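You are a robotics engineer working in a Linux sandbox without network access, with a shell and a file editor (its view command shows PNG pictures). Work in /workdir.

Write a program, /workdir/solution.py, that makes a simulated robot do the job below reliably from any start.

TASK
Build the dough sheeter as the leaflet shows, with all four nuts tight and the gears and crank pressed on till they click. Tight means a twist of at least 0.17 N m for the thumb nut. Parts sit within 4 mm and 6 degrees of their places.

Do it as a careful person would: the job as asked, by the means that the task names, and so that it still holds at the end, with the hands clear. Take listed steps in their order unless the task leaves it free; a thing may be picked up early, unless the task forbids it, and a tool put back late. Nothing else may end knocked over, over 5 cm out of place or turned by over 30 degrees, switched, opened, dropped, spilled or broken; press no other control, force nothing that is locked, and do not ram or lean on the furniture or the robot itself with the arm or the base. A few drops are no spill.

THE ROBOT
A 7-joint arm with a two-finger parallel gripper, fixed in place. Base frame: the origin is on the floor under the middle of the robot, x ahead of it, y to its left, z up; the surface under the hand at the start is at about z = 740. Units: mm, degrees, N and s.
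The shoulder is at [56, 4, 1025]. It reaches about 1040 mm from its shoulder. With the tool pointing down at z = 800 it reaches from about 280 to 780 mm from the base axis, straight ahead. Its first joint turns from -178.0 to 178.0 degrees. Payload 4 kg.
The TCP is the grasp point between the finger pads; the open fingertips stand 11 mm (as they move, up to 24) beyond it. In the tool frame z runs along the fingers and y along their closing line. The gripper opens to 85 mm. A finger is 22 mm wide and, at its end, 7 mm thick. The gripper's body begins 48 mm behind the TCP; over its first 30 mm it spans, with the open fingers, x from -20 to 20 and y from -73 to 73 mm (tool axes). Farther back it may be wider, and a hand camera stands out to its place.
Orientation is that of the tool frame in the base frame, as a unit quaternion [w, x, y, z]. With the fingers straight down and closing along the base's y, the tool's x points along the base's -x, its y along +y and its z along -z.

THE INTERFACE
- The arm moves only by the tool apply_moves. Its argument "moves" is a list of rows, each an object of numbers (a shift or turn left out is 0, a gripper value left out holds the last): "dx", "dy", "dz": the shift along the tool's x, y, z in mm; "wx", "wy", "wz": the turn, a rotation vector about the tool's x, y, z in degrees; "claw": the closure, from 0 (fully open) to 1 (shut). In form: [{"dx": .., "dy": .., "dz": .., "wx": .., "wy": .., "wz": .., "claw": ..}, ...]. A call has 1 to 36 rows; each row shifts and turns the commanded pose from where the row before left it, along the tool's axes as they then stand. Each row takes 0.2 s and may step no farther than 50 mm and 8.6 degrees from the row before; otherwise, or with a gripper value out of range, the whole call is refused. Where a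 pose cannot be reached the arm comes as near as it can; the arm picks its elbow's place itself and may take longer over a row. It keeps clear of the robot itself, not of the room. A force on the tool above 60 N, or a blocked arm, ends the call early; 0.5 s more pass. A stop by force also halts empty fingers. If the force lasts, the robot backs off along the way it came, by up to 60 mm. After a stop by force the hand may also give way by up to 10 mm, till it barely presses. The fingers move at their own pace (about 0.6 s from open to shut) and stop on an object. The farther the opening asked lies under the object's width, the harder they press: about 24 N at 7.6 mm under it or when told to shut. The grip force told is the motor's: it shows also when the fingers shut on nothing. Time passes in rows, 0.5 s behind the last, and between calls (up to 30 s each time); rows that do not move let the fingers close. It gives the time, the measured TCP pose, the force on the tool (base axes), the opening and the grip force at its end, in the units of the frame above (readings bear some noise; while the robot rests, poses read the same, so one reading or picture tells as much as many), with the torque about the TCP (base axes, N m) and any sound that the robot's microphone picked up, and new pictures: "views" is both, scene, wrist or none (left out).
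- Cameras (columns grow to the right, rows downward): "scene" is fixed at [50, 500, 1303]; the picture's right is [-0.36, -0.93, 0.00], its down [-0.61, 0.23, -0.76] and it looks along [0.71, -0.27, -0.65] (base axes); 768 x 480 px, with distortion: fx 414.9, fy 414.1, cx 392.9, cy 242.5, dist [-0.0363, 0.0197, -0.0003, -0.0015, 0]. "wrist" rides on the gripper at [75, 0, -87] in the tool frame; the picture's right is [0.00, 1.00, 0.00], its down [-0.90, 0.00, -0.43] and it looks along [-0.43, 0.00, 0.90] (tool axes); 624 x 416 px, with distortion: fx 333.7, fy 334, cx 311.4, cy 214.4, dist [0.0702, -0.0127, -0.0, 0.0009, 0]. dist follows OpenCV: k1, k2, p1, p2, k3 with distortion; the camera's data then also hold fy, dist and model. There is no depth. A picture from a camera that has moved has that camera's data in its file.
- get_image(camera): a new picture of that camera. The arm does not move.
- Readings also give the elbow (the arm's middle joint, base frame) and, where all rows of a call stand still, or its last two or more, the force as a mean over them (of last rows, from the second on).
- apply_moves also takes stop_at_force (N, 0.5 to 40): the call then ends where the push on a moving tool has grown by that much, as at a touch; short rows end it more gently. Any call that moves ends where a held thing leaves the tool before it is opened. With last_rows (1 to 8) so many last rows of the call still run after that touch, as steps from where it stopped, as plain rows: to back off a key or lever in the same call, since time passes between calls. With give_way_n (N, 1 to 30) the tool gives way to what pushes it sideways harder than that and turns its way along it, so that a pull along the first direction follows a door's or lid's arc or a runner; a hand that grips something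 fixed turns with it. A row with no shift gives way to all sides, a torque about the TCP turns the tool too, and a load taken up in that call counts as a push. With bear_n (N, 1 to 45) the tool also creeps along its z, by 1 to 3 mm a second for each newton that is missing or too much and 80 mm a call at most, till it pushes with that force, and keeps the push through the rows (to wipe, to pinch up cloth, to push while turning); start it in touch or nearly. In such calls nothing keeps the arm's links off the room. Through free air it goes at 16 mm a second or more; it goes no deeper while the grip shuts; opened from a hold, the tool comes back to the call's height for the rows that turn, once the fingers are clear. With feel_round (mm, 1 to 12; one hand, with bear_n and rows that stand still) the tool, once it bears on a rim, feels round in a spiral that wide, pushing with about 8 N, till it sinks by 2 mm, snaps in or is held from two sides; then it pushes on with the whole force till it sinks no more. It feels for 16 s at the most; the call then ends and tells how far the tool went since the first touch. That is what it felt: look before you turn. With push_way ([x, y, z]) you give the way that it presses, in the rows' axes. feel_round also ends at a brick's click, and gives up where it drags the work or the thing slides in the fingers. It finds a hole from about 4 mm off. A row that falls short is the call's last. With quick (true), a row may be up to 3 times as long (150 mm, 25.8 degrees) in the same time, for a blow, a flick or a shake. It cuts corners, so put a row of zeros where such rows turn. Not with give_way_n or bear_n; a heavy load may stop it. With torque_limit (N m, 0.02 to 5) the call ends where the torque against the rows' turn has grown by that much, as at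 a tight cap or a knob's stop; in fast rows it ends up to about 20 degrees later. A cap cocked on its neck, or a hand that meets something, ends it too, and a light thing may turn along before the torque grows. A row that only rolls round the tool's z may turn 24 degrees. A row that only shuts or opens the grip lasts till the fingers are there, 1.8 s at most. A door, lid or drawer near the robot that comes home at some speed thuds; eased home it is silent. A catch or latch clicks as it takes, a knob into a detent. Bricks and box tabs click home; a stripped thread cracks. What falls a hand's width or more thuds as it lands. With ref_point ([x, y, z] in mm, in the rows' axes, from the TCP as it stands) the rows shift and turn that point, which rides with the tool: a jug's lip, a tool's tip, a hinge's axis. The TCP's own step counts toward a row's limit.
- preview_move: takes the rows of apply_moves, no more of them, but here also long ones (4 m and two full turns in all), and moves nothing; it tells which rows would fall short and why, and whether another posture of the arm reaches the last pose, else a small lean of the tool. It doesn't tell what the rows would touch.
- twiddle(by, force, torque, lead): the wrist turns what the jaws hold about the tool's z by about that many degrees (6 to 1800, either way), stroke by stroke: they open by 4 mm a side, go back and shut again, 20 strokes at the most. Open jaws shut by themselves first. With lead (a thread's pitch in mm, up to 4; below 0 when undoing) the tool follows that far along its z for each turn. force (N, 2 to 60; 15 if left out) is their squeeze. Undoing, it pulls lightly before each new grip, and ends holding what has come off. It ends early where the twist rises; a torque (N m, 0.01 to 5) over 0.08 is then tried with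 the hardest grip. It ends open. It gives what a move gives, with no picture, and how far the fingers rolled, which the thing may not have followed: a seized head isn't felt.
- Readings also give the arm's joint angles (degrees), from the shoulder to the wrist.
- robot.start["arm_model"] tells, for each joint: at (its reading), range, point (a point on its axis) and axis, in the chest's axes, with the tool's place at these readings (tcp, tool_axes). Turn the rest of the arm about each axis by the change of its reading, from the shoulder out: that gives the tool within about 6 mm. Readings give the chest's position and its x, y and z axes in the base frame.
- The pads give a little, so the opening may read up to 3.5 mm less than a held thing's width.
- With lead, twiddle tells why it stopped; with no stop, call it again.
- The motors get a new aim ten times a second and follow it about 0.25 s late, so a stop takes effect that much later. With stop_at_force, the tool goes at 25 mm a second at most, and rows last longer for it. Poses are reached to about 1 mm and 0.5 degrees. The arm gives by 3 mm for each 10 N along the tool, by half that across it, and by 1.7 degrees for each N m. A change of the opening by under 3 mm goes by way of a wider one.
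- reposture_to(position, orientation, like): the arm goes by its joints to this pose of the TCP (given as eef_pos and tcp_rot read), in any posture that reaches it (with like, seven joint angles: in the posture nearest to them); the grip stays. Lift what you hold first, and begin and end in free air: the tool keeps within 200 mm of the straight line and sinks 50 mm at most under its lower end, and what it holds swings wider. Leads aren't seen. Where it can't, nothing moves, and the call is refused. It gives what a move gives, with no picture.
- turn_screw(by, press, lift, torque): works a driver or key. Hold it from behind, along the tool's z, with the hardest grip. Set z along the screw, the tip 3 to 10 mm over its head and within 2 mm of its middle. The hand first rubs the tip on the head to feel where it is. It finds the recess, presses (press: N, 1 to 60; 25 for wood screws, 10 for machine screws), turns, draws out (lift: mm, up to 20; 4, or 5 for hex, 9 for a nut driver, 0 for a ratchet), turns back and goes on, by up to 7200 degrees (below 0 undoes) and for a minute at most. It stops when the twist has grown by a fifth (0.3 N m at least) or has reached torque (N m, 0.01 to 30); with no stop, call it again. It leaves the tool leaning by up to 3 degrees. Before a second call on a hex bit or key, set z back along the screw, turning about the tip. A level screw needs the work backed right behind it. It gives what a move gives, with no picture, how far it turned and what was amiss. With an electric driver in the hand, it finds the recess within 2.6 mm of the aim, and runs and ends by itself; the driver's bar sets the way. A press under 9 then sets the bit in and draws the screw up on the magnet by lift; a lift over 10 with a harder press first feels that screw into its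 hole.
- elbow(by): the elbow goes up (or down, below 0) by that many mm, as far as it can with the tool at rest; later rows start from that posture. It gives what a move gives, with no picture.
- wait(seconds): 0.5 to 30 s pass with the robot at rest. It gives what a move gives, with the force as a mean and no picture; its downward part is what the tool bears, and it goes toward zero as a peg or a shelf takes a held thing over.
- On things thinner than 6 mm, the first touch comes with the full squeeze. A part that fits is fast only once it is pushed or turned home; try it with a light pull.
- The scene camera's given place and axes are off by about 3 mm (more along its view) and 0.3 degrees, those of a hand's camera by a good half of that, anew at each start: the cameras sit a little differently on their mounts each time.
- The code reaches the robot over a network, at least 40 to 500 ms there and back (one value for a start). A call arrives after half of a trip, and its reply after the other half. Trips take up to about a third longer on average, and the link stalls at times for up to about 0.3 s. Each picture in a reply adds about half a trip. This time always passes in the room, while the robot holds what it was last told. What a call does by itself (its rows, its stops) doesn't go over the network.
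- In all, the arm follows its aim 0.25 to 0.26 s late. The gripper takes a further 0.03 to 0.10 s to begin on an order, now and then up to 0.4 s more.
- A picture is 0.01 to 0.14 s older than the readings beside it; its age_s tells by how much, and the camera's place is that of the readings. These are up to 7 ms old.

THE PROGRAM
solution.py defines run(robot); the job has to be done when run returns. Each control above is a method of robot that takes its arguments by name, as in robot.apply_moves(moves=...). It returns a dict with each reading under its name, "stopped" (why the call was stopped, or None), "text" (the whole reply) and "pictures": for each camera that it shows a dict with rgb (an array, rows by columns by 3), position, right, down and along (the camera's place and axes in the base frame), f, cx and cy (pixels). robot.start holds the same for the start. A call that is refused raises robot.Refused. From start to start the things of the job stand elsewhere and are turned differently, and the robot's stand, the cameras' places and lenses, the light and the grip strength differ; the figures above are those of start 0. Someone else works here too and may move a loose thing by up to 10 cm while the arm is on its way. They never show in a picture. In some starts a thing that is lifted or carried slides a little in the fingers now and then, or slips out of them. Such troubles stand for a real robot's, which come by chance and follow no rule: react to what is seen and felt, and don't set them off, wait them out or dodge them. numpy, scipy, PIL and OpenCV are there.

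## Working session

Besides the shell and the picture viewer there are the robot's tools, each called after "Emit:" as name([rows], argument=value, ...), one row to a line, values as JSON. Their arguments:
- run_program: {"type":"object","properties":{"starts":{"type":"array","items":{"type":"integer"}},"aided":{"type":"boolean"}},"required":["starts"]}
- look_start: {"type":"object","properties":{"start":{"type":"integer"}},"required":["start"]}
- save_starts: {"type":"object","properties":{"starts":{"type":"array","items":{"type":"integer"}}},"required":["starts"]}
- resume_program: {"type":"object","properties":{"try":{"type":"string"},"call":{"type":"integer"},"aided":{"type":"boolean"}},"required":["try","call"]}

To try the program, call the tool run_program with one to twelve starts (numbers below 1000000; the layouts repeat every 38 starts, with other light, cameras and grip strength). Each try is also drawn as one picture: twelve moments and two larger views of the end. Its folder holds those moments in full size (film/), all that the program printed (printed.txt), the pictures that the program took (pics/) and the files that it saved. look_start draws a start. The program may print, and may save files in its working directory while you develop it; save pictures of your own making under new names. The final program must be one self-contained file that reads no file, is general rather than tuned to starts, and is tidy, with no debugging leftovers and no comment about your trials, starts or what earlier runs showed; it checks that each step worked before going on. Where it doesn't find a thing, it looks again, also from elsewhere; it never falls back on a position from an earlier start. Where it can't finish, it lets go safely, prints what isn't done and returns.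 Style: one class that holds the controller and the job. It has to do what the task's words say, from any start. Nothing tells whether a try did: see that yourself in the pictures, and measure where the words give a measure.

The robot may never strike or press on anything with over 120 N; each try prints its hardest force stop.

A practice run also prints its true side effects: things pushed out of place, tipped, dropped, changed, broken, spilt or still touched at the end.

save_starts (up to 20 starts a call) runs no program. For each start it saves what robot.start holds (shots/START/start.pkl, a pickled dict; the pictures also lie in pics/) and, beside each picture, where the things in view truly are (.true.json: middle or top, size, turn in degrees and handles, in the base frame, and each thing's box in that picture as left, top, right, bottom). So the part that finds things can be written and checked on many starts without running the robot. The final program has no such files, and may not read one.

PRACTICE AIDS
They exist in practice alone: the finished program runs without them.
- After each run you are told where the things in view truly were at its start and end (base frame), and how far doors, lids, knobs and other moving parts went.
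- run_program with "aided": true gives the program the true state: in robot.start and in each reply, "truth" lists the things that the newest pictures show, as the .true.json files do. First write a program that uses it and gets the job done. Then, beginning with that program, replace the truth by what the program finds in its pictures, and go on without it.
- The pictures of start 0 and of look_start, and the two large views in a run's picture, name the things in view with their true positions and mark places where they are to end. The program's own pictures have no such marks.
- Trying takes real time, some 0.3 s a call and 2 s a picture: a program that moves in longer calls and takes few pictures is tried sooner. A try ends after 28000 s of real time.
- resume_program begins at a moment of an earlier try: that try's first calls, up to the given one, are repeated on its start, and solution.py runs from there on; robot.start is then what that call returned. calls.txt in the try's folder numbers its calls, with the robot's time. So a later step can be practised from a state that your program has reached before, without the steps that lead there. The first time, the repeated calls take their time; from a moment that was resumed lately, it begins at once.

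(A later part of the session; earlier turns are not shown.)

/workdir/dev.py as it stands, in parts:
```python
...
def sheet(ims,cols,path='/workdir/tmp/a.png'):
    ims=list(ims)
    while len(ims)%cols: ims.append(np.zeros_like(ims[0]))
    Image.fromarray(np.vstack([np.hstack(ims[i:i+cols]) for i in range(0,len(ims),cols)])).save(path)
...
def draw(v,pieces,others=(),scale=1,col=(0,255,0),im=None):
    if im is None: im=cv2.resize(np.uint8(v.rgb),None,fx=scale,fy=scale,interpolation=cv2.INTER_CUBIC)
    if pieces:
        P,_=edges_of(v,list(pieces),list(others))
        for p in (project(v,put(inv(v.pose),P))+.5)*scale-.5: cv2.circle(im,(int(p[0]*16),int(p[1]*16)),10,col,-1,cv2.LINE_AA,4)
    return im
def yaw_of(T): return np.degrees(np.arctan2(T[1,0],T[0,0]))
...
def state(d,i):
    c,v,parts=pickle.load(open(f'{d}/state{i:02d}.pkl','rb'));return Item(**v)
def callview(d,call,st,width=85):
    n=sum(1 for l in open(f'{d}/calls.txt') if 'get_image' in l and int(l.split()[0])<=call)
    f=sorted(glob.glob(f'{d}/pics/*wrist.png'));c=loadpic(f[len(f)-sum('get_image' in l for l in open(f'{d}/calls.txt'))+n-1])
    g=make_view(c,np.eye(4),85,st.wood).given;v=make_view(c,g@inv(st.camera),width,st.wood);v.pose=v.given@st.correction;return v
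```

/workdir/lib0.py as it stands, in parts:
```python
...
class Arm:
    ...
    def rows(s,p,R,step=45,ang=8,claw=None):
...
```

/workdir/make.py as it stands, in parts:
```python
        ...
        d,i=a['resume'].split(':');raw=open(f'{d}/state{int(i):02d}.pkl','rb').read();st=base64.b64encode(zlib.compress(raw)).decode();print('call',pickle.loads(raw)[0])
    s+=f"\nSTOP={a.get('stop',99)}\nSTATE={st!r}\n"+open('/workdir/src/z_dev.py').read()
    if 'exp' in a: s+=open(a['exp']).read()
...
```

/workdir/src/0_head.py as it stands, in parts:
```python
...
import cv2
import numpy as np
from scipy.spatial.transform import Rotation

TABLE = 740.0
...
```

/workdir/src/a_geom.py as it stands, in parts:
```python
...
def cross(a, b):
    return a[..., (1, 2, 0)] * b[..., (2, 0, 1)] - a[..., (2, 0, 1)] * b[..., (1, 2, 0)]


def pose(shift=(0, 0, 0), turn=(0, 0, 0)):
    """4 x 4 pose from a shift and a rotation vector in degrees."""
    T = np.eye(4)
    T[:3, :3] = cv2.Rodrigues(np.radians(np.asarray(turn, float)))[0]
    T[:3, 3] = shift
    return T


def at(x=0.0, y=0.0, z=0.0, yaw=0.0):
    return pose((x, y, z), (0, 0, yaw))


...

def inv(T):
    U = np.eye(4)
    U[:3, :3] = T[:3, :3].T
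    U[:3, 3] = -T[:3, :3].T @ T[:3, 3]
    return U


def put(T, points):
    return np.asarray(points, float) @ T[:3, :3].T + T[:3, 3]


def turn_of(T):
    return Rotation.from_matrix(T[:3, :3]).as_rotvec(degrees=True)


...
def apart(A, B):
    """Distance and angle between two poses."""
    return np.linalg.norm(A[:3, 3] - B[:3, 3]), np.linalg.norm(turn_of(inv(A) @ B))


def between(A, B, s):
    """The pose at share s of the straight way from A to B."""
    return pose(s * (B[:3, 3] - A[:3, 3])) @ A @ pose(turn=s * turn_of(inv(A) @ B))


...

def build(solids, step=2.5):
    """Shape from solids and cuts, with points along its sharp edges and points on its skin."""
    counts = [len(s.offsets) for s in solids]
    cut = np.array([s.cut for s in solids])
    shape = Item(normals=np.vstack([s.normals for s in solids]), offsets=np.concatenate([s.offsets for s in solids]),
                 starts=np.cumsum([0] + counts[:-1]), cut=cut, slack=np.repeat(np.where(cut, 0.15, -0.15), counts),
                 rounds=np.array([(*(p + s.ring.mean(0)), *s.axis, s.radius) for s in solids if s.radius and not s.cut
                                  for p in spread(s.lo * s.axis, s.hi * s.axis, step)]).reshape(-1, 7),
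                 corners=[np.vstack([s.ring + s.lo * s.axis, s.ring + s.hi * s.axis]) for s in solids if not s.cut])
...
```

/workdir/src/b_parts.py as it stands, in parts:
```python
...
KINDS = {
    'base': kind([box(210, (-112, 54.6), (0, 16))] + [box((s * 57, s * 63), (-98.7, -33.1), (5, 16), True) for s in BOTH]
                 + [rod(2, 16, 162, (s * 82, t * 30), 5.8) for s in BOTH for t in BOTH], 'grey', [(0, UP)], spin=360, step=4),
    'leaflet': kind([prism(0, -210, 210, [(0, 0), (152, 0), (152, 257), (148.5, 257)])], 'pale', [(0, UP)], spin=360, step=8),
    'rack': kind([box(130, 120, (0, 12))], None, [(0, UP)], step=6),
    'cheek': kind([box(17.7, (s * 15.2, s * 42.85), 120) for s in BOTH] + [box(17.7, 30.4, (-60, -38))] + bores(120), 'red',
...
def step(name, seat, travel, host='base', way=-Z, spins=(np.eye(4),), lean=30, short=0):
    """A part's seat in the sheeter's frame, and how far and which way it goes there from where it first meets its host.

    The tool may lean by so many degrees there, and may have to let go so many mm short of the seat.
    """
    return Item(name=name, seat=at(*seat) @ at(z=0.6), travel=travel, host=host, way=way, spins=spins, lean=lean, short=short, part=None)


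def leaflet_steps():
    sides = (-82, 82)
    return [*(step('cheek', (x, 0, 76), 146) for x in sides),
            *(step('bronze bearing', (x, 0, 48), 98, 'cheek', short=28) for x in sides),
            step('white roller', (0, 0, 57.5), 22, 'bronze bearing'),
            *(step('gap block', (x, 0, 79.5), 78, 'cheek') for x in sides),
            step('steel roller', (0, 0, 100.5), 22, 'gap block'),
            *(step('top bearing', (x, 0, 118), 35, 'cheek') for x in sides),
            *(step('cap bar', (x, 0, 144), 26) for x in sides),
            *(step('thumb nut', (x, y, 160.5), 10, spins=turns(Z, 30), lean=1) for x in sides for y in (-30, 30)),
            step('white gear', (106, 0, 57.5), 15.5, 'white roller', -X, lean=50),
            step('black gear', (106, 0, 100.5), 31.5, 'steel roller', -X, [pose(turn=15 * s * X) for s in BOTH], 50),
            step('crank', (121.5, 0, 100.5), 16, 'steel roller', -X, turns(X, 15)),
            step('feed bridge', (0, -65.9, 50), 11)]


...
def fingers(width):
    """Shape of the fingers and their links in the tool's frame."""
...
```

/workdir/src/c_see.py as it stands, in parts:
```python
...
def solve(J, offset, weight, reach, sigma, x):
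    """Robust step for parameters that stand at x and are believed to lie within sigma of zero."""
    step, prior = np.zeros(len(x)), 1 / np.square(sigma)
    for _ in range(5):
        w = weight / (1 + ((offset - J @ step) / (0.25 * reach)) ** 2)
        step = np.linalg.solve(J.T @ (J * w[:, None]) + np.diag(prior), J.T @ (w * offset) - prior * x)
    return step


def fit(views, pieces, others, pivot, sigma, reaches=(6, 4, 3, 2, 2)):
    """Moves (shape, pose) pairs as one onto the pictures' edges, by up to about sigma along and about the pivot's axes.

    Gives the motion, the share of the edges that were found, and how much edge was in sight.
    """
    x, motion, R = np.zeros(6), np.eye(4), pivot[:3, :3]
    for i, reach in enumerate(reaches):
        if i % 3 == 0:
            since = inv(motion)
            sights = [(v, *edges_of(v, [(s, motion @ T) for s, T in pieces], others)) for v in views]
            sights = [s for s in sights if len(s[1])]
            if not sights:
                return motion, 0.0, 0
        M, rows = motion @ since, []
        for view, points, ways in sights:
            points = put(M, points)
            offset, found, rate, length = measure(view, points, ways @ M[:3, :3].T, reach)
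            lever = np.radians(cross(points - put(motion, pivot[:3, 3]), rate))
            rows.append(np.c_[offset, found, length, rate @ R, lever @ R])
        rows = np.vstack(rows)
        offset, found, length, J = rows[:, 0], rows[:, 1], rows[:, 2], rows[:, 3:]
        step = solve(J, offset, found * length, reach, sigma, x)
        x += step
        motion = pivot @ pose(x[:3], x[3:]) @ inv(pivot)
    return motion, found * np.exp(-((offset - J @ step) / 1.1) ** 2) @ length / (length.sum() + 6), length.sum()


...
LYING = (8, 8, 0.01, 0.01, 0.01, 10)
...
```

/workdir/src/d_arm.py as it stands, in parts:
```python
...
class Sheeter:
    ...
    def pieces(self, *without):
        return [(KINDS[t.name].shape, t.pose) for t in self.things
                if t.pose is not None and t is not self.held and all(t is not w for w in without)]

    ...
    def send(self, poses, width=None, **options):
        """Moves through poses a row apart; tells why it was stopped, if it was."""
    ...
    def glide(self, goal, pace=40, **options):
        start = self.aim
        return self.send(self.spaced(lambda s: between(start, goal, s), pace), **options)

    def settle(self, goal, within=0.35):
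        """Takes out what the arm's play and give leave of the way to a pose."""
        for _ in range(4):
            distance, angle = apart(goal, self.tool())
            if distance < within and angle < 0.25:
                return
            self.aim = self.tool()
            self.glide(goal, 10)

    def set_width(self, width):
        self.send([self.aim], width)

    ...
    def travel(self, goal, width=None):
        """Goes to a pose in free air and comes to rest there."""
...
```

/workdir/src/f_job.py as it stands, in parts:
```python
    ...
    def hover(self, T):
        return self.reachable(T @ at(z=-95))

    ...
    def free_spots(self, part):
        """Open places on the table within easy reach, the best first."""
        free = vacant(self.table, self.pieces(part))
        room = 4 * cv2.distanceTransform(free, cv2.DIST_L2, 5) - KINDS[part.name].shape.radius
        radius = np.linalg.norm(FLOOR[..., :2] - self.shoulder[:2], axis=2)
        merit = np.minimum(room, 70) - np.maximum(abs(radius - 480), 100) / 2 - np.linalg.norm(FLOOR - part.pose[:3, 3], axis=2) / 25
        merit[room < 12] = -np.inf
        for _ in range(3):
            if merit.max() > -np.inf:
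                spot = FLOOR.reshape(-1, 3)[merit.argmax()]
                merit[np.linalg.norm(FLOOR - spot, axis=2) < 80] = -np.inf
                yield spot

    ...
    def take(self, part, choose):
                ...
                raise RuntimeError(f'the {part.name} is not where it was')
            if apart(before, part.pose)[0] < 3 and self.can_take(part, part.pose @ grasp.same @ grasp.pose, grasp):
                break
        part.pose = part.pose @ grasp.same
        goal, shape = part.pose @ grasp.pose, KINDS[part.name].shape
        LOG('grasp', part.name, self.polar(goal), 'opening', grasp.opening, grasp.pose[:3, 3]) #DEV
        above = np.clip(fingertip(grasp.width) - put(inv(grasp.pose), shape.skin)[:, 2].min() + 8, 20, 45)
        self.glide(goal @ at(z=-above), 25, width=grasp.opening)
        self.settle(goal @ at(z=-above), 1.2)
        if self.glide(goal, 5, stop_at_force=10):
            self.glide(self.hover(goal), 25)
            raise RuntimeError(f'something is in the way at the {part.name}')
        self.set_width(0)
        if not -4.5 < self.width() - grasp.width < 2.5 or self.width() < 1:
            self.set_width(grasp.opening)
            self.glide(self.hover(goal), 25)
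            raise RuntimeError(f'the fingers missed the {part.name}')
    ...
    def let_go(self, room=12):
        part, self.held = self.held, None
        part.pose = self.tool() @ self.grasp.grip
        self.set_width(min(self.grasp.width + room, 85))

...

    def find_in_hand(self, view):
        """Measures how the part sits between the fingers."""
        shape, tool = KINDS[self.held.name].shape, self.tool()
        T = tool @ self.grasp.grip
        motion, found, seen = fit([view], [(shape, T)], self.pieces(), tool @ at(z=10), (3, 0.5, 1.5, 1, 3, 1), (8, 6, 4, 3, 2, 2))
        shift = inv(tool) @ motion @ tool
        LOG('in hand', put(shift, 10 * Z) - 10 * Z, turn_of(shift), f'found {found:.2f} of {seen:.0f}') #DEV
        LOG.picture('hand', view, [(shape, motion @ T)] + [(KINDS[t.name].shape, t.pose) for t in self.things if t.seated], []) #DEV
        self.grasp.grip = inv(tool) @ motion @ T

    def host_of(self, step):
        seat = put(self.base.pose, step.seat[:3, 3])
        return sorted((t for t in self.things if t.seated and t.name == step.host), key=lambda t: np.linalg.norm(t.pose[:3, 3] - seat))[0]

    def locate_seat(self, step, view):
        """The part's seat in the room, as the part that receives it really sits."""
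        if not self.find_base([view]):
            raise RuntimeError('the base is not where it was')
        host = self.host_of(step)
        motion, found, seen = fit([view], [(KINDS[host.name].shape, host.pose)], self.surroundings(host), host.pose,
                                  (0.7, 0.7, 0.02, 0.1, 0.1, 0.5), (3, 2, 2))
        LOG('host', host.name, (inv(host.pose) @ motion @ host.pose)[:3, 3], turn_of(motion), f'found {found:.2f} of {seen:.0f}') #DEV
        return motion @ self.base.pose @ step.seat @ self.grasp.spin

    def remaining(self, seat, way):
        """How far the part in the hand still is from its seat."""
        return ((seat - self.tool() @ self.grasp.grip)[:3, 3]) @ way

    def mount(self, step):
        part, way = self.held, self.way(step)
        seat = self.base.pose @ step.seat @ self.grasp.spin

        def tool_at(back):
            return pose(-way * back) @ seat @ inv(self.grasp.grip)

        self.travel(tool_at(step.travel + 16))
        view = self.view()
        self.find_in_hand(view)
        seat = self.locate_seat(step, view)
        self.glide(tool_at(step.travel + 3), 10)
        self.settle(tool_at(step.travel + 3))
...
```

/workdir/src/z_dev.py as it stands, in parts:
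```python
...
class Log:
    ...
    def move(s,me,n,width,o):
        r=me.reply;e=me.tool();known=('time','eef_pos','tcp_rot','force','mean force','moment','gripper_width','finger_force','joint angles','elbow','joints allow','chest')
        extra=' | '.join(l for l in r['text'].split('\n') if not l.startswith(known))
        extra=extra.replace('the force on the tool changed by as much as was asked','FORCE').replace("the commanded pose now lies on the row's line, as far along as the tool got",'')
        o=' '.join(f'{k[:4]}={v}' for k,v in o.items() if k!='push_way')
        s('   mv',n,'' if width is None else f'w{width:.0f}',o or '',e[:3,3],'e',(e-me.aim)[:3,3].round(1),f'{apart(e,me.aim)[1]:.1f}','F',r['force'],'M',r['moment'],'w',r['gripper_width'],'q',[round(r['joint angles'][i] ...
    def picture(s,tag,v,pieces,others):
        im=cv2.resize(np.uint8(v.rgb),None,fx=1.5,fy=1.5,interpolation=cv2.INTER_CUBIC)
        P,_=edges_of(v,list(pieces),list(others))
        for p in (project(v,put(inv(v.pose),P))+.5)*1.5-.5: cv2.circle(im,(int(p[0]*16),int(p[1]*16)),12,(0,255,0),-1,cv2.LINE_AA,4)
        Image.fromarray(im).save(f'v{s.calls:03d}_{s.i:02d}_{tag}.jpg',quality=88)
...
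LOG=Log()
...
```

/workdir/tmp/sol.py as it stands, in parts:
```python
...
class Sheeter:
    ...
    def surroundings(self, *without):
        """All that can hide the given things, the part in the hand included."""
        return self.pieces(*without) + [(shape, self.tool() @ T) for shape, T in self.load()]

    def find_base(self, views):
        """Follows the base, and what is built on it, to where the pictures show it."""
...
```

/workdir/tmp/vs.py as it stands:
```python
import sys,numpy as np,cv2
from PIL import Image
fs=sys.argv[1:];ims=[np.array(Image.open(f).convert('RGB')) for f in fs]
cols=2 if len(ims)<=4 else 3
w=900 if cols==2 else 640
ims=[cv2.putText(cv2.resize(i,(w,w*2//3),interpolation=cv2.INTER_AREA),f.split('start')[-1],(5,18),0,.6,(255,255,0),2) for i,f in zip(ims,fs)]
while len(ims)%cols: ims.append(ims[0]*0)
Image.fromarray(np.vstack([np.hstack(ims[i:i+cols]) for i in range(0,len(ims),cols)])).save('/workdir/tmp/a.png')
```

```bash
cd /workdir && cut -c1-1500 runs/014_start8/log.txt; tail -8 runs/014_start8/calls.txt; diff <(head -200 runs/013_start8/calls.txt) <(head -200 runs/014_start8/calls.txt) | head -20; diff <(head -126 runs/012_start8/calls.txt) <(head -126 runs/013_start8/calls.txt) | head -20
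```

```text
[306 576s 410r] [{'name': 'thumb nut', 'centre': [652.0, 382.0, 748.0], 'size': [24.0, 24.0, 17.0], 'yaw': 105.0, 'tilt': 0, 'foot_top_z': [740.0, 757.0]}, {'name': 'thumb nut', 'centre': [359.0, 494.0, 748.0], 'size': [24.0, 24.0, 17.0], 'yaw': 5.0, 'tilt': 0, 'foot_top_z': [740.0, 757.0]}, {'name': 'thumb nut', 'centre': [233.0, 295.0, 748.0], 'size': [24.0, 24.0, 17.0], 'yaw': 38.0, 'tilt': 0, 'foot_top_z': [740.0, 757.0]}]
[308 578s 414r] time: 578.2 | eef_pos: [478.3, 213.6, 1017.0] | tcp_rot: [0.024, 0.479, 0.878, -0.014] | force: [0.0, -0.7, -0.6] | mean force: [-0.08, -0.06, -0.08] | moment: [-0.02, 0.01, 0.03] | gripper_width: 0.1 | finger_force: 18.5 | joint angles: [17.6, 24.5, -17.4, 82.0, 10.7, 74.9, 86.4] | elbow: [229.3, 46.4, 1410.1] | chest position: [-0.1, -0.1, 1024.7] | chest axes: [[1.0, 0.0, 0.0], [0.0, 1.0, 0.0], [0.0, 0.0, 1.0]] | fingers rolled: 0.0 | strokes: 0 | stopped: the jaws are shut, and hold nothing {'stopped': 'the jaws are shut, and hold nothing', 'time': 578.2, 'eef_pos': [478.3, 213.6, 1017.0], 'tcp_rot': [0.024, 0.479, 0.878, -0.014], 'force': [0.0, -0.7, -0.6], 'mean force': [-0.08, -0.06, -0.08], 'moment': [-0.02, 0.01, 0.03], 'gripper_width': 0.1, 'finger_force': 18.5, 'joint angles': [17.6, 24.5, -17.4, 82.0, 10.7, 74.9, 86.4], 'elbow': [229.3, 46.4, 1410.1], 'chest position': [-0.1, -0.1, 1024.7], 'chest axes': [[1.0, 0.0, 0.0], [0.0, 1.0, 0.0], [0.0, 0.0, 1.0]], 'fingers rolled': 0.0, 'strokes': 0} []
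319 571.3 s apply_moves
320 572.1 s apply_moves
321 573.1 s apply_moves
322 573.9 s apply_moves
323 575.9 s apply_moves
324 576.0 s get_image
325 578.2 s twiddle
326 578.3 s get_image
127,164c127,164
< 127 262.6 s get_image
< 128 264.4 s apply_moves
< 129 265.2 s apply_moves
< 130 266.0 s apply_moves
< 131 266.9 s apply_moves
< 132 267.7 s apply_moves
< 133 269.9 s apply_moves
< 134 270.9 s apply_moves
< 135 272.3 s apply_moves
< 136 278.5 s apply_moves
< 137 278.6 s get_image
< 138 280.0 s apply_moves
< 139 280.9 s apply_moves
< 140 282.9 s apply_moves
< 141 284.1 s apply_moves
< 142 285.9 s apply_moves
< 143 286.9 s apply_moves
< 144 288.9 s apply_moves
< 145 290.1 s apply_moves
3c3
< 3 15.3 s get_image
---
> 3 15.2 s get_image
5c5
< 5 17.7 s get_image
---
> 5 17.6 s get_image
7,58c7,58
< 7 20.1 s get_image
< 8 22.4 s apply_moves
< 9 22.5 s get_image
< 10 25.0 s apply_moves
< 11 25.1 s get_image
< 12 27.4 s apply_moves
< 13 27.5 s get_image
< 14 29.8 s apply_moves
< 15 29.9 s get_image
< 16 32.3 s apply_moves
< 17 32.3 s get_image
```

View /workdir/runs/014_start8/film.png

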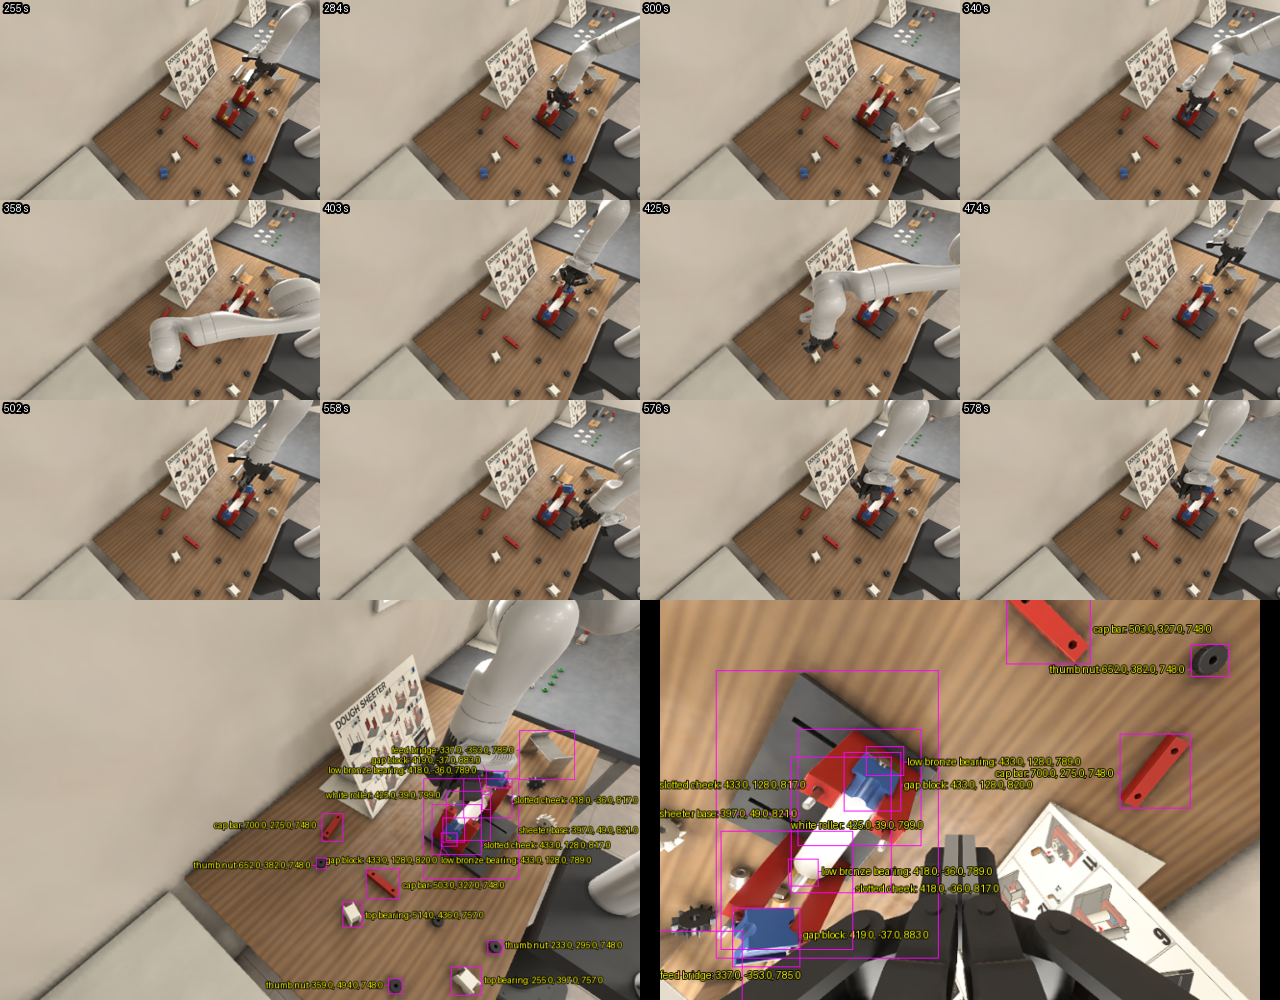

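```bash
cd /workdir
cat > tmp/t.py <<'E'
exec(open('/workdir/dev.py').read())
d='runs/013_start8';ims=[]
for i,call,w in((12,305,85),(13,330,85),(13,343,23),(13,356,85),(13,367,23)):
    st=state(d,i);v=callview(d,call,st,w);P=[(KINDS[t.name].shape,t.pose) for t in st.things if t.seated]
    print(call,st.base.pose[:2,3],yaw_of(st.base.pose))
    for sg in(LYING,(8,8,8,2,2,2)):
        m,f,n=fit([v],P,[],st.base.pose,sg,(8,6,4,3,2,2));print('   ',(m@st.base.pose-st.base.pose)[:3,3],turn_of(m),round(f,2))
    if call in(330,356): ims.append(draw(v,P,scale=1.5))
sheet(ims,2)
E
python3 tmp/t.py; ls runs/013_start8/pics | tail -12; cat runs/013_start8/pics/$(ls runs/013_start8/pics | grep json | tail -3 | head -1)
```

```text
305 [425.83  45.69] -95.3131937816132
    [ 0.01 -0.05 -0.  ] [ 0.   -0.    0.03] 0.58
    [ 0.07  0.45 -0.52] [ 0.21 -0.12 -0.01] 0.59
330 [425.89  46.29] -95.2394594113973
    [-0.65 -0.25 -0.  ] [ 0.   -0.    0.13] 0.52
    [-0.17 -0.98 -4.14] [-0.09  0.17 -0.09] 0.63
343 [425.89  46.29] -95.2394594113973
    [-0.07 -0.17 -0.  ] [-0.   0.  -0.2] 0.51
    [-0.48 -0.86 -2.84] [-0.11 -0.13 -0.04] 0.55
356 [425.89  46.29] -95.2394594113973
    [-0.46 -0.24 -0.  ] [ 0.   -0.   -0.06] 0.5
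    [-0.27 -0.58 -3.59] [-0.01  0.03 -0.17] 0.62
367 [425.89  46.29] -95.2394594113973
    [-0.42 -0.33 -0.  ] [ 0.   -0.   -0.07] 0.51
    [-0.33  0.17 -2.84] [ 0.18 -0.13 -0.01] 0.6
370_wrist.json
370_wrist.png
373_wrist.json
373_wrist.png
383_wrist.json
383_wrist.png
398_wrist.json
398_wrist.png
401_wrist.json
401_wrist.png
409_wrist.json
409_wrist.png
{"position": [397.4, 149.6, 1109.4], "right": [0.3198, 0.9474, -0.013], "down": [0.8646, -0.2862, 0.4128], "along": [0.3874, -0.1432, -0.9107], "f": 333.7, "cx": 311.4, "cy": 214.4, "fy": 334.0, "dist": [0.0702, -0.0127, -0.0, 0.0009, 0], "model": "radial", "age_s": 0.134}
```

View /workdir/tmp/a.png

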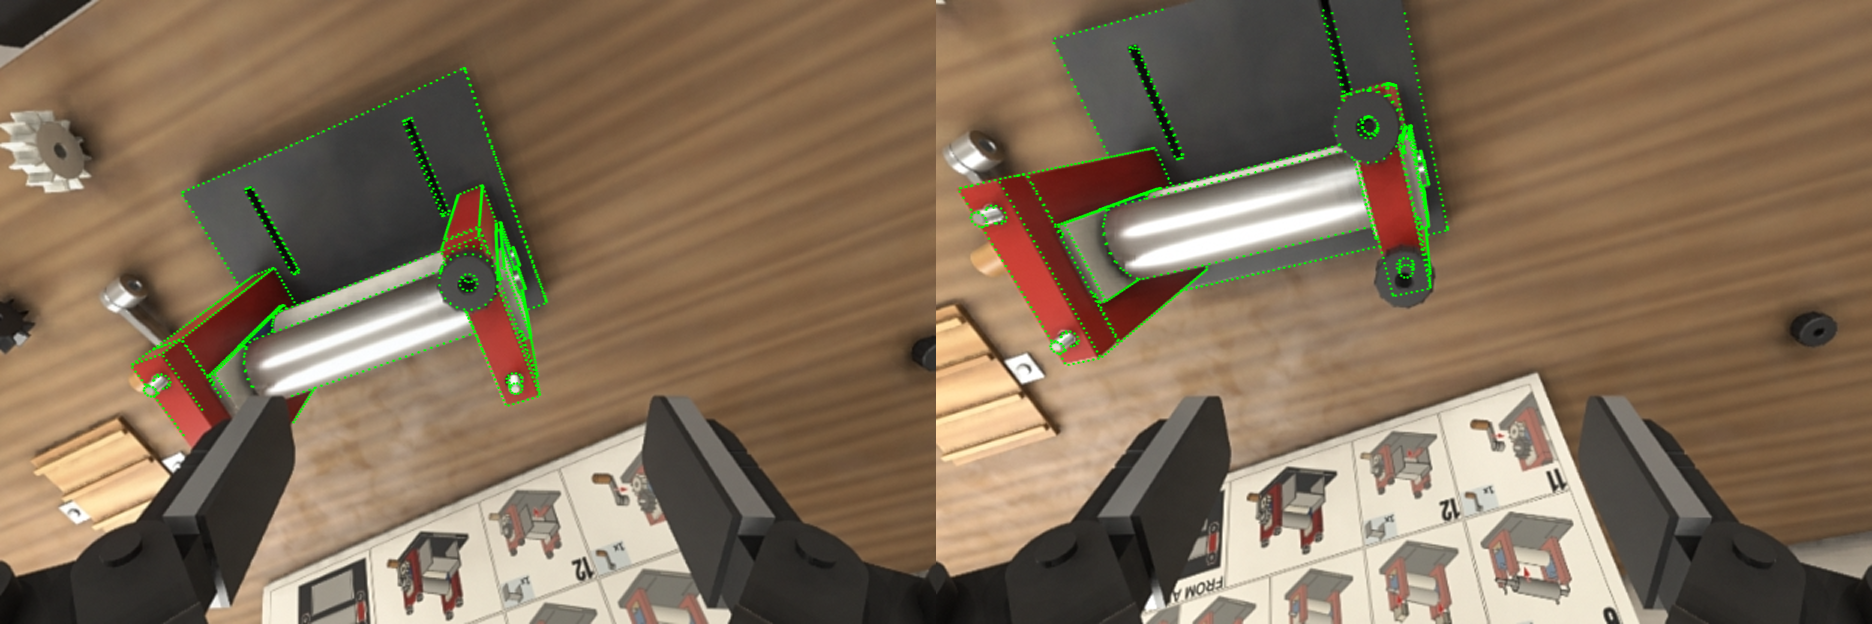

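```bash
cd /workdir && cat > tmp/t.py <<'E'
exec(open('/workdir/dev.py').read())
d='runs/013_start8';ims=[]
for i in(4,8,11,12,13,14):
    st=state(d,i);B=st.base.pose;print(i,B[:3,3],turn_of(B),np.linalg.det(B[:3,:3]))
for t in st.things:
    if t.seated: print(t.name,(inv(B)@t.pose)[:3,3],turn_of(inv(B)@t.pose),np.linalg.det(t.pose[:3,:3]))
E
python3 tmp/t.py
```

```text
4 [425.84  45.92 740.01] [ -0.01   0.01 -95.57] 1.000000000006225
8 [425.83  45.89 740.01] [ -0.01   0.03 -95.2 ] 1.0000000408422254
11 [425.71  46.16 740.02] [ -0.01   0.03 -95.16] 1.0000297744249833
12 [425.83  45.69 740.02] [ -0.01   0.03 -95.31] 1.0002680017416565
13 [425.89  46.29 740.02] [ -0.01   0.03 -95.25] 1.0024146029901009
14 [424.35  44.56 740.02] [ -0.01   0.03 -95.25] 1.0219425048196786
base [ 0.  0. -0.] [ 0. -0.  0.] 1.0219425048196786
cheek [-83.86  -0.19  77.16] [-0.03 -0.04 -0.01] 1.021942504819685
cheek [83.82  0.19 77.23] [0.02 0.01 0.03] 1.0219425048197308
white roller [ 0.01  0.01 59.04] [ 0. -0.  0.] 1.0219425048196786
steel roller [ -0.9    0.52 102.74] [-0.   -0.    0.05] 1.021942533332359
top bearing [-83.95  -0.31 120.5 ] [ 0.02 -0.    0.03] 1.021942755250153
top bearing [ 84.17   0.69 120.53] [ 0.01 -0.01 -0.22] 1.0219447586961559
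gap block [84.19  0.5  81.41] [ 0.03 -0.01 -0.09] 1.0219425079115165
cap bar [ 83.99   0.16 146.97] [-0.01 -0.01 -0.16] 1.0221250849124315
bronze bearing [-83.92  -0.07  48.76] [ 0.    0.01 -0.62] 1.0219425048201618
thumb nut [-82.91  30.01 164.55] [  0.02  -0.   -60.09] 1.0368376792312781
cap bar [-83.42   0.51 146.92] [-0.02 -0.   -0.37] 1.0219627898859818
thumb nut [-83.68 -30.   163.68] [ -0.07  -0.04 119.72] 1.0235869004544649
bronze bearing [84.13  0.53 48.79] [ 0.02  0.01 -0.25] 1.0219425048240247
gap block [-83.64  -0.2   81.38] [ 0.03 -0.02 -0.23] 1.0219425051632172
```

```bash
cd /workdir && python3 - <<'E'
s=open('src/a_geom.py').read()
a=s.index('def inv(T):');b=s.index('def put(')
s=s[:a]+s[b:]
open('src/a_geom.py','w').write(s)
s=open('src/0_head.py').read()
s=s.replace("import numpy as np\n","import numpy as np\nfrom numpy.linalg import inv\n")
open('src/0_head.py','w').write(s)

s=open('src/d_arm.py').read()
a=s.index('    def settle(');b=s.index('    def set_width')
s=s[:a]+'''    def settle(self, goal, within=0.6):
        """Takes out what the arm's play and give leave of the way to a pose."""
        for _ in range(3):
            distance, angle = apart(goal, self.tool())
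            if distance < within and angle < 0.6:
                return
            self.aim = between(self.aim, self.tool(), 0.7)
            self.glide(goal, 10)

'''+s[b:]
open('src/d_arm.py','w').write(s)

s=open('src/f_job.py').read()
a=s.index('    def find_in_hand(');b=s.index('    def build(')
s=s[:a]+'''    def find_in_hand(self, view):
        """Measures how the part sits between the fingers."""
        shape, tool = KINDS[self.held.name].shape, self.tool()
        T, pivot = tool @ self.grasp.grip, tool @ at(z=12)
        near = fit([view], [(shape, T)], self.pieces(), pivot, (1, 0.5, 0.15, 0.1, 0.15, 0.3), (5, 3, 2, 2))
        wide = fit([view], [(shape, T)], self.pieces(), pivot, (5, 0.5, 5, 1, 6, 1), (16, 12, 8, 6, 4, 3, 2, 2))
        for m, found, seen in (near, wide): LOG('in hand', (inv(pivot) @ m @ pivot)[:3, 3], turn_of(inv(pivot) @ m @ pivot), f'found {found:.2f} of {seen:.0f}') #DEV
        motion = (wide if wide[1] > near[1] + 0.1 else near)[0]
        LOG.picture('hand', view, [(shape, motion @ T)] + [(KINDS[t.name].shape, t.pose) for t in self.things if t.seated], []) #DEV
        self.grasp.grip = inv(tool) @ motion @ T

    def host_of(self, step):
        seat = put(self.base.pose, step.seat[:3, 3])
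        return min((t for t in self.things if t.seated and t.name == step.host), key=lambda t: np.linalg.norm(t.pose[:3, 3] - seat))

    def locate_seat(self, step, view):
        """The part's seat in the room, as the part that receives it really sits."""
        if not self.find_base([view]):
            raise RuntimeError('the base is not where it was')
        host, seat = self.host_of(step), self.base.pose @ step.seat
        mouth = seat[:3, 3] - self.way(step) * (step.travel + (put(inv(self.base.pose) @ seat, KINDS[step.name].shape.skin) @ step.way).min() * 0)
        mouth = seat[:3, 3] + self.way(step) * ((KINDS[step.name].shape.skin @ step.way).max() - step.travel)
        motion, found, seen = fit([view], [(KINDS[host.name].shape, host.pose)], self.surroundings(host), pose(mouth),
                                  (0.7, 0.7, 0.4 if step.way[0] else 0.02, 0.02, 0.02, 0.3), (3, 2, 2), 45)
        LOG('host', host.name, (inv(seat) @ motion @ seat)[:3, 3], turn_of(motion), f'found {found:.2f} of {seen:.0f}') #DEV
        return motion @ seat @ self.grasp.spin

    def remaining(self, seat, way):
        """How far the part in the hand still is from its seat."""
        return (seat - self.tool() @ self.grasp.grip)[:3, 3] @ way

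    def line_up(self, step):
        """Brings the part in the hand just before its host, and gives its seat in the room."""
        way, seat = self.way(step), self.base.pose @ step.seat @ self.grasp.spin
        self.travel(pose(-way * (step.travel + 16)) @ seat @ inv(self.grasp.grip))
        view = self.view()
        self.find_in_hand(view)
        seat = self.locate_seat(step, view)
        goal = pose(-way * (step.travel + 3)) @ seat @ inv(self.grasp.grip)
        self.glide(goal, 10)
        self.settle(goal)
        return seat

    def push(self, way, distance, pace, force):
        """Moves along a way till it has gone so far or meets the force; tells whether it met it."""
        return bool(self.glide(pose(way * distance) @ self.aim, pace, stop_at_force=force))

    def feel(self, way, force):
        self.send([self.aim] * 3, bear_n=force, feel_round=3, push_way=(way @ self.aim[:3, :3]).tolist())

    def insert(self, step, seat):
        """Slides the part in the hand towards its seat by touch; gives how far short of it the part has stopped."""
        way = self.way(step)
        if self.push(way, 10, 1.5, 7) and self.remaining(seat, way) > step.travel - 4.5:
            self.feel(way, 8)
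        LOG('entered', self.remaining(seat, way) - step.travel) #DEV
        rest = self.remaining(seat, way) - self.grasp.short
        if rest > 9:
            self.push(way, rest - 5, 5, 10)
        for _ in range(3):
            rest = self.remaining(seat, way)
            self.push(way, rest + 4, 1.5, 7)
            if self.remaining(seat, way) < 2 or self.remaining(seat, way) > rest - 0.7:
                break
        LOG('seated', self.remaining(seat, way), (inv(seat) @ self.tool() @ self.grasp.grip)[:3, 3]) #DEV
        return self.remaining(seat, way)

    def tighten(self, step, seat):
        k = [s for s in self.steps if s.name == step.name and s.part]
        for _ in range(12 if len(k) % 2 else 5):
            if len(k) % 2:
                self.set_width(33)
                turn = 150 - self.reply['joint angles'][6]
                start = self.aim
                self.send([start @ at(yaw=-turn * s) for s in np.linspace(0, 1, int(abs(turn) / 23) + 2)[1:]])
            self.reply = self.robot.twiddle(by=300 if len(k) % 2 else 1800, force=15, torque=0.25, lead=1)
            self.aim = self.tool()
            LOG.move(self, 0, None, {}) #DEV
            if self.reply['stopped']:
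                break

    def mount(self, step):
        part, way = self.held, self.way(step)
        seat = self.line_up(step)
        self.insert(step, seat)
        if step.name == 'thumb nut':
            self.tighten(step, seat)
        if step.way[0]:
            for force in (10, 14, 18):
                self.push(way, 10, 1, force)
                LOG('pressed', self.remaining(seat, way)) #DEV
                if 'click' in self.reply['text']:
                    break
        self.let_go(7)
        part.pose, part.seated, step.part = seat, True, part
        self.glide(self.hover(self.aim), 20)
        self.set_width(85)
        view = self.view()
        self.find_base([view])
        motion, found, seen = fit([view], [(KINDS[part.name].shape, part.pose)], self.pieces(part), part.pose, (2, 2, 2, 2, 2, 2))
        shift = inv(part.pose) @ motion @ part.pose
        LOG('check', part.name, shift[:3, 3], turn_of(shift), f'found {found:.2f} of {seen:.0f}') #DEV
        LOG.picture('check', view, [(KINDS[part.name].shape, motion @ part.pose)], self.pieces(part)) #DEV

'''+s[b:]
s=s.replace("        mouth = seat[:3, 3] - self.way(step) * (step.travel + (put(inv(self.base.pose) @ seat, KINDS[step.name].shape.skin) @ step.way).min() * 0)\n","")
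s=s.replace("for _ in range(3):\n            try:","for _ in range(5):\n            try:")
s=s.replace("self.settle(goal @ at(z=-above), 1.2)","self.settle(goal @ at(z=-above), 1.5)")
open('src/f_job.py','w').write(s)

s=open('src/c_see.py').read()
s=s.replace("def fit(views, pieces, others, pivot, sigma, reaches=(6, 4, 3, 2, 2)):","def fit(views, pieces, others, pivot, sigma, reaches=(6, 4, 3, 2, 2), focus=np.inf):")
s=s.replace("    Gives the motion, the share","    Edges count less beyond `focus` from the pivot. Gives the motion, the share")
s=s.replace("""            lever = np.radians(cross(points - put(motion, pivot[:3, 3]), rate))
            rows.append(np.c_[offset, found, length, rate @ R, lever @ R])""","""            arm = points - put(motion, pivot[:3, 3])
            length = length / (1 + (np.linalg.norm(arm, axis=1) / focus) ** 4)
            rows.append(np.c_[offset, found, length, rate @ R, np.radians(cross(arm, rate)) @ R])""")
open('src/c_see.py','w').write(s)
s=open('src/b_parts.py').read()
s=s.replace("(0, 0, 57.5), 22","(0, 0, 58.3), 22").replace("(0, 0, 100.5), 22","(0, 0, 101.3), 22").replace("(106, 0, 57.5)","(106, 0, 58.3)").replace("(106, 0, 100.5)","(106, 0, 101.3)").replace("(121.5, 0, 100.5)","(121.5, 0, 101.3)")
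open('src/b_parts.py','w').write(s)
s=open('src/z_dev.py').read()
s=s.replace("'F',r['force'],'M',r['moment']","'F',r['force'],'M',r['moment']").replace("'e',(e-me.aim)[:3,3].round(1)","'e',(e-me.aim)[:3,3].round(1)").replace("e[:3,3],'e'","e[:3,3].round(1),'e'")
open('src/z_dev.py','w').write(s)
E
python3 make.py
```

```text
(no output)
```

Emit:
run_program(starts=[8,0,13,4])

```text
start 8: the program ran to its end; ended at 1375 s after 400 calls; force stops 0; side effects: sh gear0 is still touched; picture: runs/015_start8/film.png
truly, at the start (base frame, mm): sheeter base middle [397.0, 49.0, 821.0], turned -95.0 degrees; slotted cheek middle [567.0, 114.0, 800.0], turned -83.0 degrees; cap bar middle [700.0, 275.0, 748.0], turned 9.0 degrees; low bronze bearing middle [319.0, 433.0, 750.0], turned 126.0 degrees; gap block middle [510.0, 524.0, 761.0], turned -131.0 degrees; top bearing middle [255.0, 397.0, 757.0], turned 79.0 degrees; slotted cheek middle [529.0, 247.0, 800.0], turned -76.0 degrees; cap bar middle [503.0, 327.0, 748.0], turned -94.0 degrees; low bronze bearing middle [378.0, 247.0, 750.0], turned -175.0 degrees; gap block middle [254.0, 237.0, 761.0], turned 110.0 degrees; top bearing middle [514.0, 436.0, 757.0], turned -113.0 degrees; white roller middle [460.0, -288.0, 766.0], turned -180.0 degrees; steel roller middle [532.0, -295.0, 766.0], turned 180.0 degrees; feed bridge middle [337.0, -353.0, 785.0], turned -42.0 degrees; thumb nut middle [652.0, 382.0, 748.0], turned 105.0 degrees; thumb nut middle [359.0, 494.0, 748.0], turned 5.0 degrees
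truly, at the end (base frame, mm): sheeter base middle [397.0, 49.0, 821.0], turned -96.0 degrees; slotted cheek middle [434.0, 128.0, 817.0], turned -95.0 degrees; cap bar middle [418.0, -36.0, 885.0], turned -96.0 degrees; gap block middle [434.0, 127.0, 820.0], turned -95.0 degrees; top bearing middle [417.0, -36.0, 859.0], turned 84.0 degrees; slotted cheek middle [417.0, -36.0, 817.0], turned 84.0 degrees; cap bar middle [434.0, 128.0, 885.0], turned -96.0 degrees; low bronze bearing middle [434.0, 127.0, 789.0], turned 85.0 degrees; top bearing middle [434.0, 128.0, 859.0], turned -95.0 degrees; white roller middle [425.0, 38.0, 799.0], turned 174.0 degrees; steel roller middle [424.0, 31.0, 842.0], turned 174.0 degrees; feed bridge middle [337.0, -353.0, 785.0], turned -42.0 degrees; thumb nut middle [388.0, -33.0, 901.0], turned 38.0 degrees; thumb nut middle [447.0, -38.0, 901.0], turned -127.0 degrees; thumb nut middle [463.0, 125.0, 901.0], turned -24.0 degrees; thumb nut middle [403.0, 131.0, 901.0], turned 159.0 degrees
lf.build(step)
    ~~~~~~~~~~^^^^^^
  File "solution.py", line 1244, in build
    self.mount(step)
    ~~~~~~~~~~^^^^^^
  File "solution.py", line 1213, in mount
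    seat = self.line_up(step)
  File "solution.py", line 1164, in line_up
    self.travel(pose(-way * (step.travel + 16)) @ seat @ inv(self.grasp.grip))
    ~~~~~~~~~~~^^^^^^^^^^^^^^^^^^^^^^^^^^^^^^^^^^^^^^^^^^^^^^^^^^^^^^^^^^^^^^^
  File "solution.py", line 825, in travel
    raise RuntimeError('no free way')
RuntimeError: no free way

step 16 real 2563 5:the fingers missed the gap block; 5:the gap block is not where it was; 16:no free way

start 0: the program ran to its end; ended at 317 s after 147 calls; force stops 0; side effects: none; picture: runs/015_start0/film.png
truly, at the start (base frame, mm): sheeter base middle [604.0, 107.0, 821.0], turned -94.0 degrees; slotted cheek middle [624.0, 306.0, 800.0], turned -57.0 degrees; cap bar middle [725.0, 499.0, 748.0], turned -107.0 degrees; low bronze bearing middle [407.0, 404.0, 750.0], turned 159.0 degrees; gap block middle [329.0, 82.0, 761.0], turned 30.0 degrees; top bearing middle [382.0, 476.0, 757.0], turned 146.0 degrees; slotted cheek middle [545.0, 401.0, 800.0], turned -81.0 degrees; cap bar middle [377.0, 559.0, 748.0], turned 123.0 degrees; low bronze bearing middle [393.0, 112.0, 750.0], turned 118.0 degrees; gap block middle [476.0, 185.0, 761.0], turned -36.0 degrees; top bearing middle [500.0, 585.0, 757.0], turned 158.0 degrees; white roller middle [560.0, -188.0, 766.0], turned -180.0 degrees; steel roller middle [632.0, -195.0, 766.0], turned 180.0 degrees; feed bridge middle [400.0, -209.0, 785.0], turned -144.0 degrees; thumb nut middle [674.0, 428.0, 748.0], turned 178.0 degrees; thumb nut middle [557.0, 472.0, 748.0], turned -9.0 degrees
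truly, at the end (base frame, mm): sheeter base middle [604.0, 107.0, 821.0], turned -94.0 degrees; slotted cheek middle [638.0, 186.0, 817.0], turned 86.0 degrees; cap bar middle [725.0, 499.0, 748.0], turned -107.0 degrees; gap block middle [329.0, 82.0, 761.0], turned 30.0 degrees; top bearing middle [382.0, 476.0, 757.0], turned 146.0 degrees; cap bar middle [377.0, 559.0, 748.0], turned 123.0 degrees; low bronze bearing middle [381.0, 245.0, 753.0], turned 179.0 degrees; gap block middle [476.0, 185.0, 761.0], turned -36.0 degrees; top bearing middle [500.0, 585.0, 757.0], turned 158.0 degrees; white roller middle [560.0, -188.0, 766.0], turned -180.0 degrees; steel roller middle [632.0, -195.0, 766.0], turned 180.0 degrees; feed bridge middle [400.0, -209.0, 785.0], turned -144.0 degrees; thumb nut middle [674.0, 428.0, 748.0], turned 178.0 degrees; thumb nut middle [557.0, 472.0, 748.0], turned -9.0 degrees; thumb nut middle [626.0, 460.0, 748.0], turned -97.0 degrees; thumb nut middle [715.0, 609.0, 748.0], turned -54.0 degrees
Traceback (most recent call last):
  File "solution.py", line 1316, in run
    else: me.run()
          ~~~~~~^^
  File "solution.py", line 1259, in run
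    self.build(step)
    ~~~~~~~~~~^^^^^^
  File "solution.py", line 1251, in build
    raise RuntimeError(f'the {step.name} could not be mounted')
RuntimeError: the bronze bearing could not be mounted

step 3 real 433 2:the bronze bearing slipped out

start 13: the program ran to its end; ended at 1439 s after 397 calls; force stops 0; side effects: sh gear0 is still touched; picture: runs/015_start13/film.png
truly, at the start (base frame, mm): sheeter base middle [429.0, 216.0, 821.0], turned 39.0 degrees; slotted cheek middle [409.0, 389.0, 800.0], turned -27.0 degrees; cap bar middle [312.0, 376.0, 748.0], turned -56.0 degrees; low bronze bearing middle [598.0, 349.0, 750.0], turned 17.0 degrees; gap block middle [442.0, 674.0, 761.0], turned -21.0 degrees; top bearing middle [122.0, 431.0, 757.0], turned -77.0 degrees; slotted cheek middle [310.0, 459.0, 800.0], turned -41.0 degrees; cap bar middle [151.0, 623.0, 748.0], turned 47.0 degrees; low bronze bearing middle [526.0, 394.0, 750.0], turned 177.0 degrees; gap block middle [119.0, 575.0, 761.0], turned 164.0 degrees; top bearing middle [258.0, 274.0, 757.0], turned 27.0 degrees; white roller middle [741.0, 51.0, 766.0], turned -135.0 degrees; steel roller middle [796.0, 97.0, 766.0], turned -135.0 degrees; feed bridge middle [676.0, -93.0, 785.0], turned -33.0 degrees; thumb nut middle [367.0, 571.0, 748.0], turned 30.0 degrees; thumb nut middle [191.0, 327.0, 748.0], turned -180.0 degrees
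truly, at the end (base frame, mm): sheeter base middle [429.0, 216.0, 821.0], turned 39.0 degrees; slotted cheek middle [348.0, 187.0, 817.0], turned 39.0 degrees; cap bar middle [348.0, 186.0, 885.0], turned -141.0 degrees; low bronze bearing middle [475.0, 289.0, 789.0], turned -140.0 degrees; gap block middle [475.0, 290.0, 820.0], turned -141.0 degrees; top bearing middle [474.0, 289.0, 859.0], turned -141.0 degrees; slotted cheek middle [475.0, 289.0, 817.0], turned -141.0 degrees; cap bar middle [475.0, 290.0, 885.0], turned -141.0 degrees; gap block middle [348.0, 187.0, 820.0], turned 39.0 degrees; top bearing middle [348.0, 187.0, 859.0], turned -141.0 degrees; white roller middle [417.0, 242.0, 799.0], turned -51.0 degrees; steel roller middle [424.0, 248.0, 842.0], turned -51.0 degrees; feed bridge middle [676.0, -93.0, 785.0], turned -33.0 degrees; thumb nut middle [455.0, 313.0, 901.0], turned -10.0 degrees; thumb nut middle [367.0, 163.0, 901.0], turned 128.0 degrees; thumb nut middle [493.0, 267.0, 901.0], turned -124.0 degrees
lf.build(step)
    ~~~~~~~~~~^^^^^^
  File "solution.py", line 1244, in build
    self.mount(step)
    ~~~~~~~~~~^^^^^^
  File "solution.py", line 1213, in mount
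    seat = self.line_up(step)
  File "solution.py", line 1164, in line_up
    self.travel(pose(-way * (step.travel + 16)) @ seat @ inv(self.grasp.grip))
    ~~~~~~~~~~~^^^^^^^^^^^^^^^^^^^^^^^^^^^^^^^^^^^^^^^^^^^^^^^^^^^^^^^^^^^^^^^
  File "solution.py", line 825, in travel
    raise RuntimeError('no free way')
RuntimeError: no free way

step 16 real 2821 16:no free way

start 4: the program ran to its end; ended at 1492 s after 397 calls; force stops 0; side effects: sh gear0 is still touched; picture: runs/015_start4/film.png
truly, at the start (base frame, mm): sheeter base middle [573.0, -5.0, 821.0], turned 90.0 degrees; slotted cheek middle [584.0, 171.0, 800.0], turned -74.0 degrees; cap bar middle [670.0, 386.0, 748.0], turned 140.0 degrees; low bronze bearing middle [409.0, 132.0, 750.0], turned 4.0 degrees; gap block middle [426.0, 278.0, 761.0], turned -51.0 degrees; top bearing middle [317.0, 228.0, 757.0], turned -31.0 degrees; slotted cheek middle [484.0, 385.0, 800.0], turned -95.0 degrees; cap bar middle [420.0, 514.0, 748.0], turned -170.0 degrees; low bronze bearing middle [336.0, 52.0, 750.0], turned 169.0 degrees; gap block middle [363.0, 506.0, 761.0], turned 109.0 degrees; top bearing middle [289.0, 447.0, 757.0], turned 168.0 degrees; white roller middle [510.0, -238.0, 766.0], turned -180.0 degrees; steel roller middle [581.0, -245.0, 766.0], turned 180.0 degrees; feed bridge middle [383.0, -265.0, 785.0], turned 49.0 degrees; thumb nut middle [310.0, 325.0, 748.0], turned 176.0 degrees; thumb nut middle [507.0, 542.0, 748.0], turned 44.0 degrees
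truly, at the end (base frame, mm): sheeter base middle [573.0, -5.0, 821.0], turned 90.0 degrees; slotted cheek middle [544.0, -87.0, 817.0], turned 90.0 degrees; cap bar middle [544.0, -87.0, 885.0], turned 90.0 degrees; low bronze bearing middle [544.0, -87.0, 789.0], turned -90.0 degrees; gap block middle [544.0, -87.0, 820.0], turned -90.0 degrees; top bearing middle [545.0, -87.0, 859.0], turned -90.0 degrees; slotted cheek middle [545.0, 77.0, 817.0], turned -90.0 degrees; cap bar middle [545.0, 77.0, 885.0], turned 90.0 degrees; gap block middle [545.0, 77.0, 820.0], turned 90.0 degrees; top bearing middle [545.0, 77.0, 859.0], turned 89.0 degrees; white roller middle [545.0, 4.0, 799.0], turned 180.0 degrees; steel roller middle [544.0, 11.0, 842.0], turned 0.0 degrees; feed bridge middle [383.0, -265.0, 785.0], turned 49.0 degrees; thumb nut middle [514.0, -87.0, 901.0], turned 96.0 degrees; thumb nut middle [514.0, 77.0, 901.0], turned -28.0 degrees; thumb nut middle [574.0, 77.0, 901.0], turned -145.0 degrees
lf.build(step)
    ~~~~~~~~~~^^^^^^
  File "solution.py", line 1244, in build
    self.mount(step)
    ~~~~~~~~~~^^^^^^
  File "solution.py", line 1213, in mount
    seat = self.line_up(step)
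  File "solution.py", line 1164, in line_up
    self.travel(pose(-way * (step.travel + 16)) @ seat @ inv(self.grasp.grip))
    ~~~~~~~~~~~^^^^^^^^^^^^^^^^^^^^^^^^^^^^^^^^^^^^^^^^^^^^^^^^^^^^^^^^^^^^^^^
  File "solution.py", line 825, in travel
    raise RuntimeError('no free way')
RuntimeError: no free way

step 16 real 2704 2:the fingers missed the bronze bearing; 2:the bronze bearing is not where it was; 16:no free way
```

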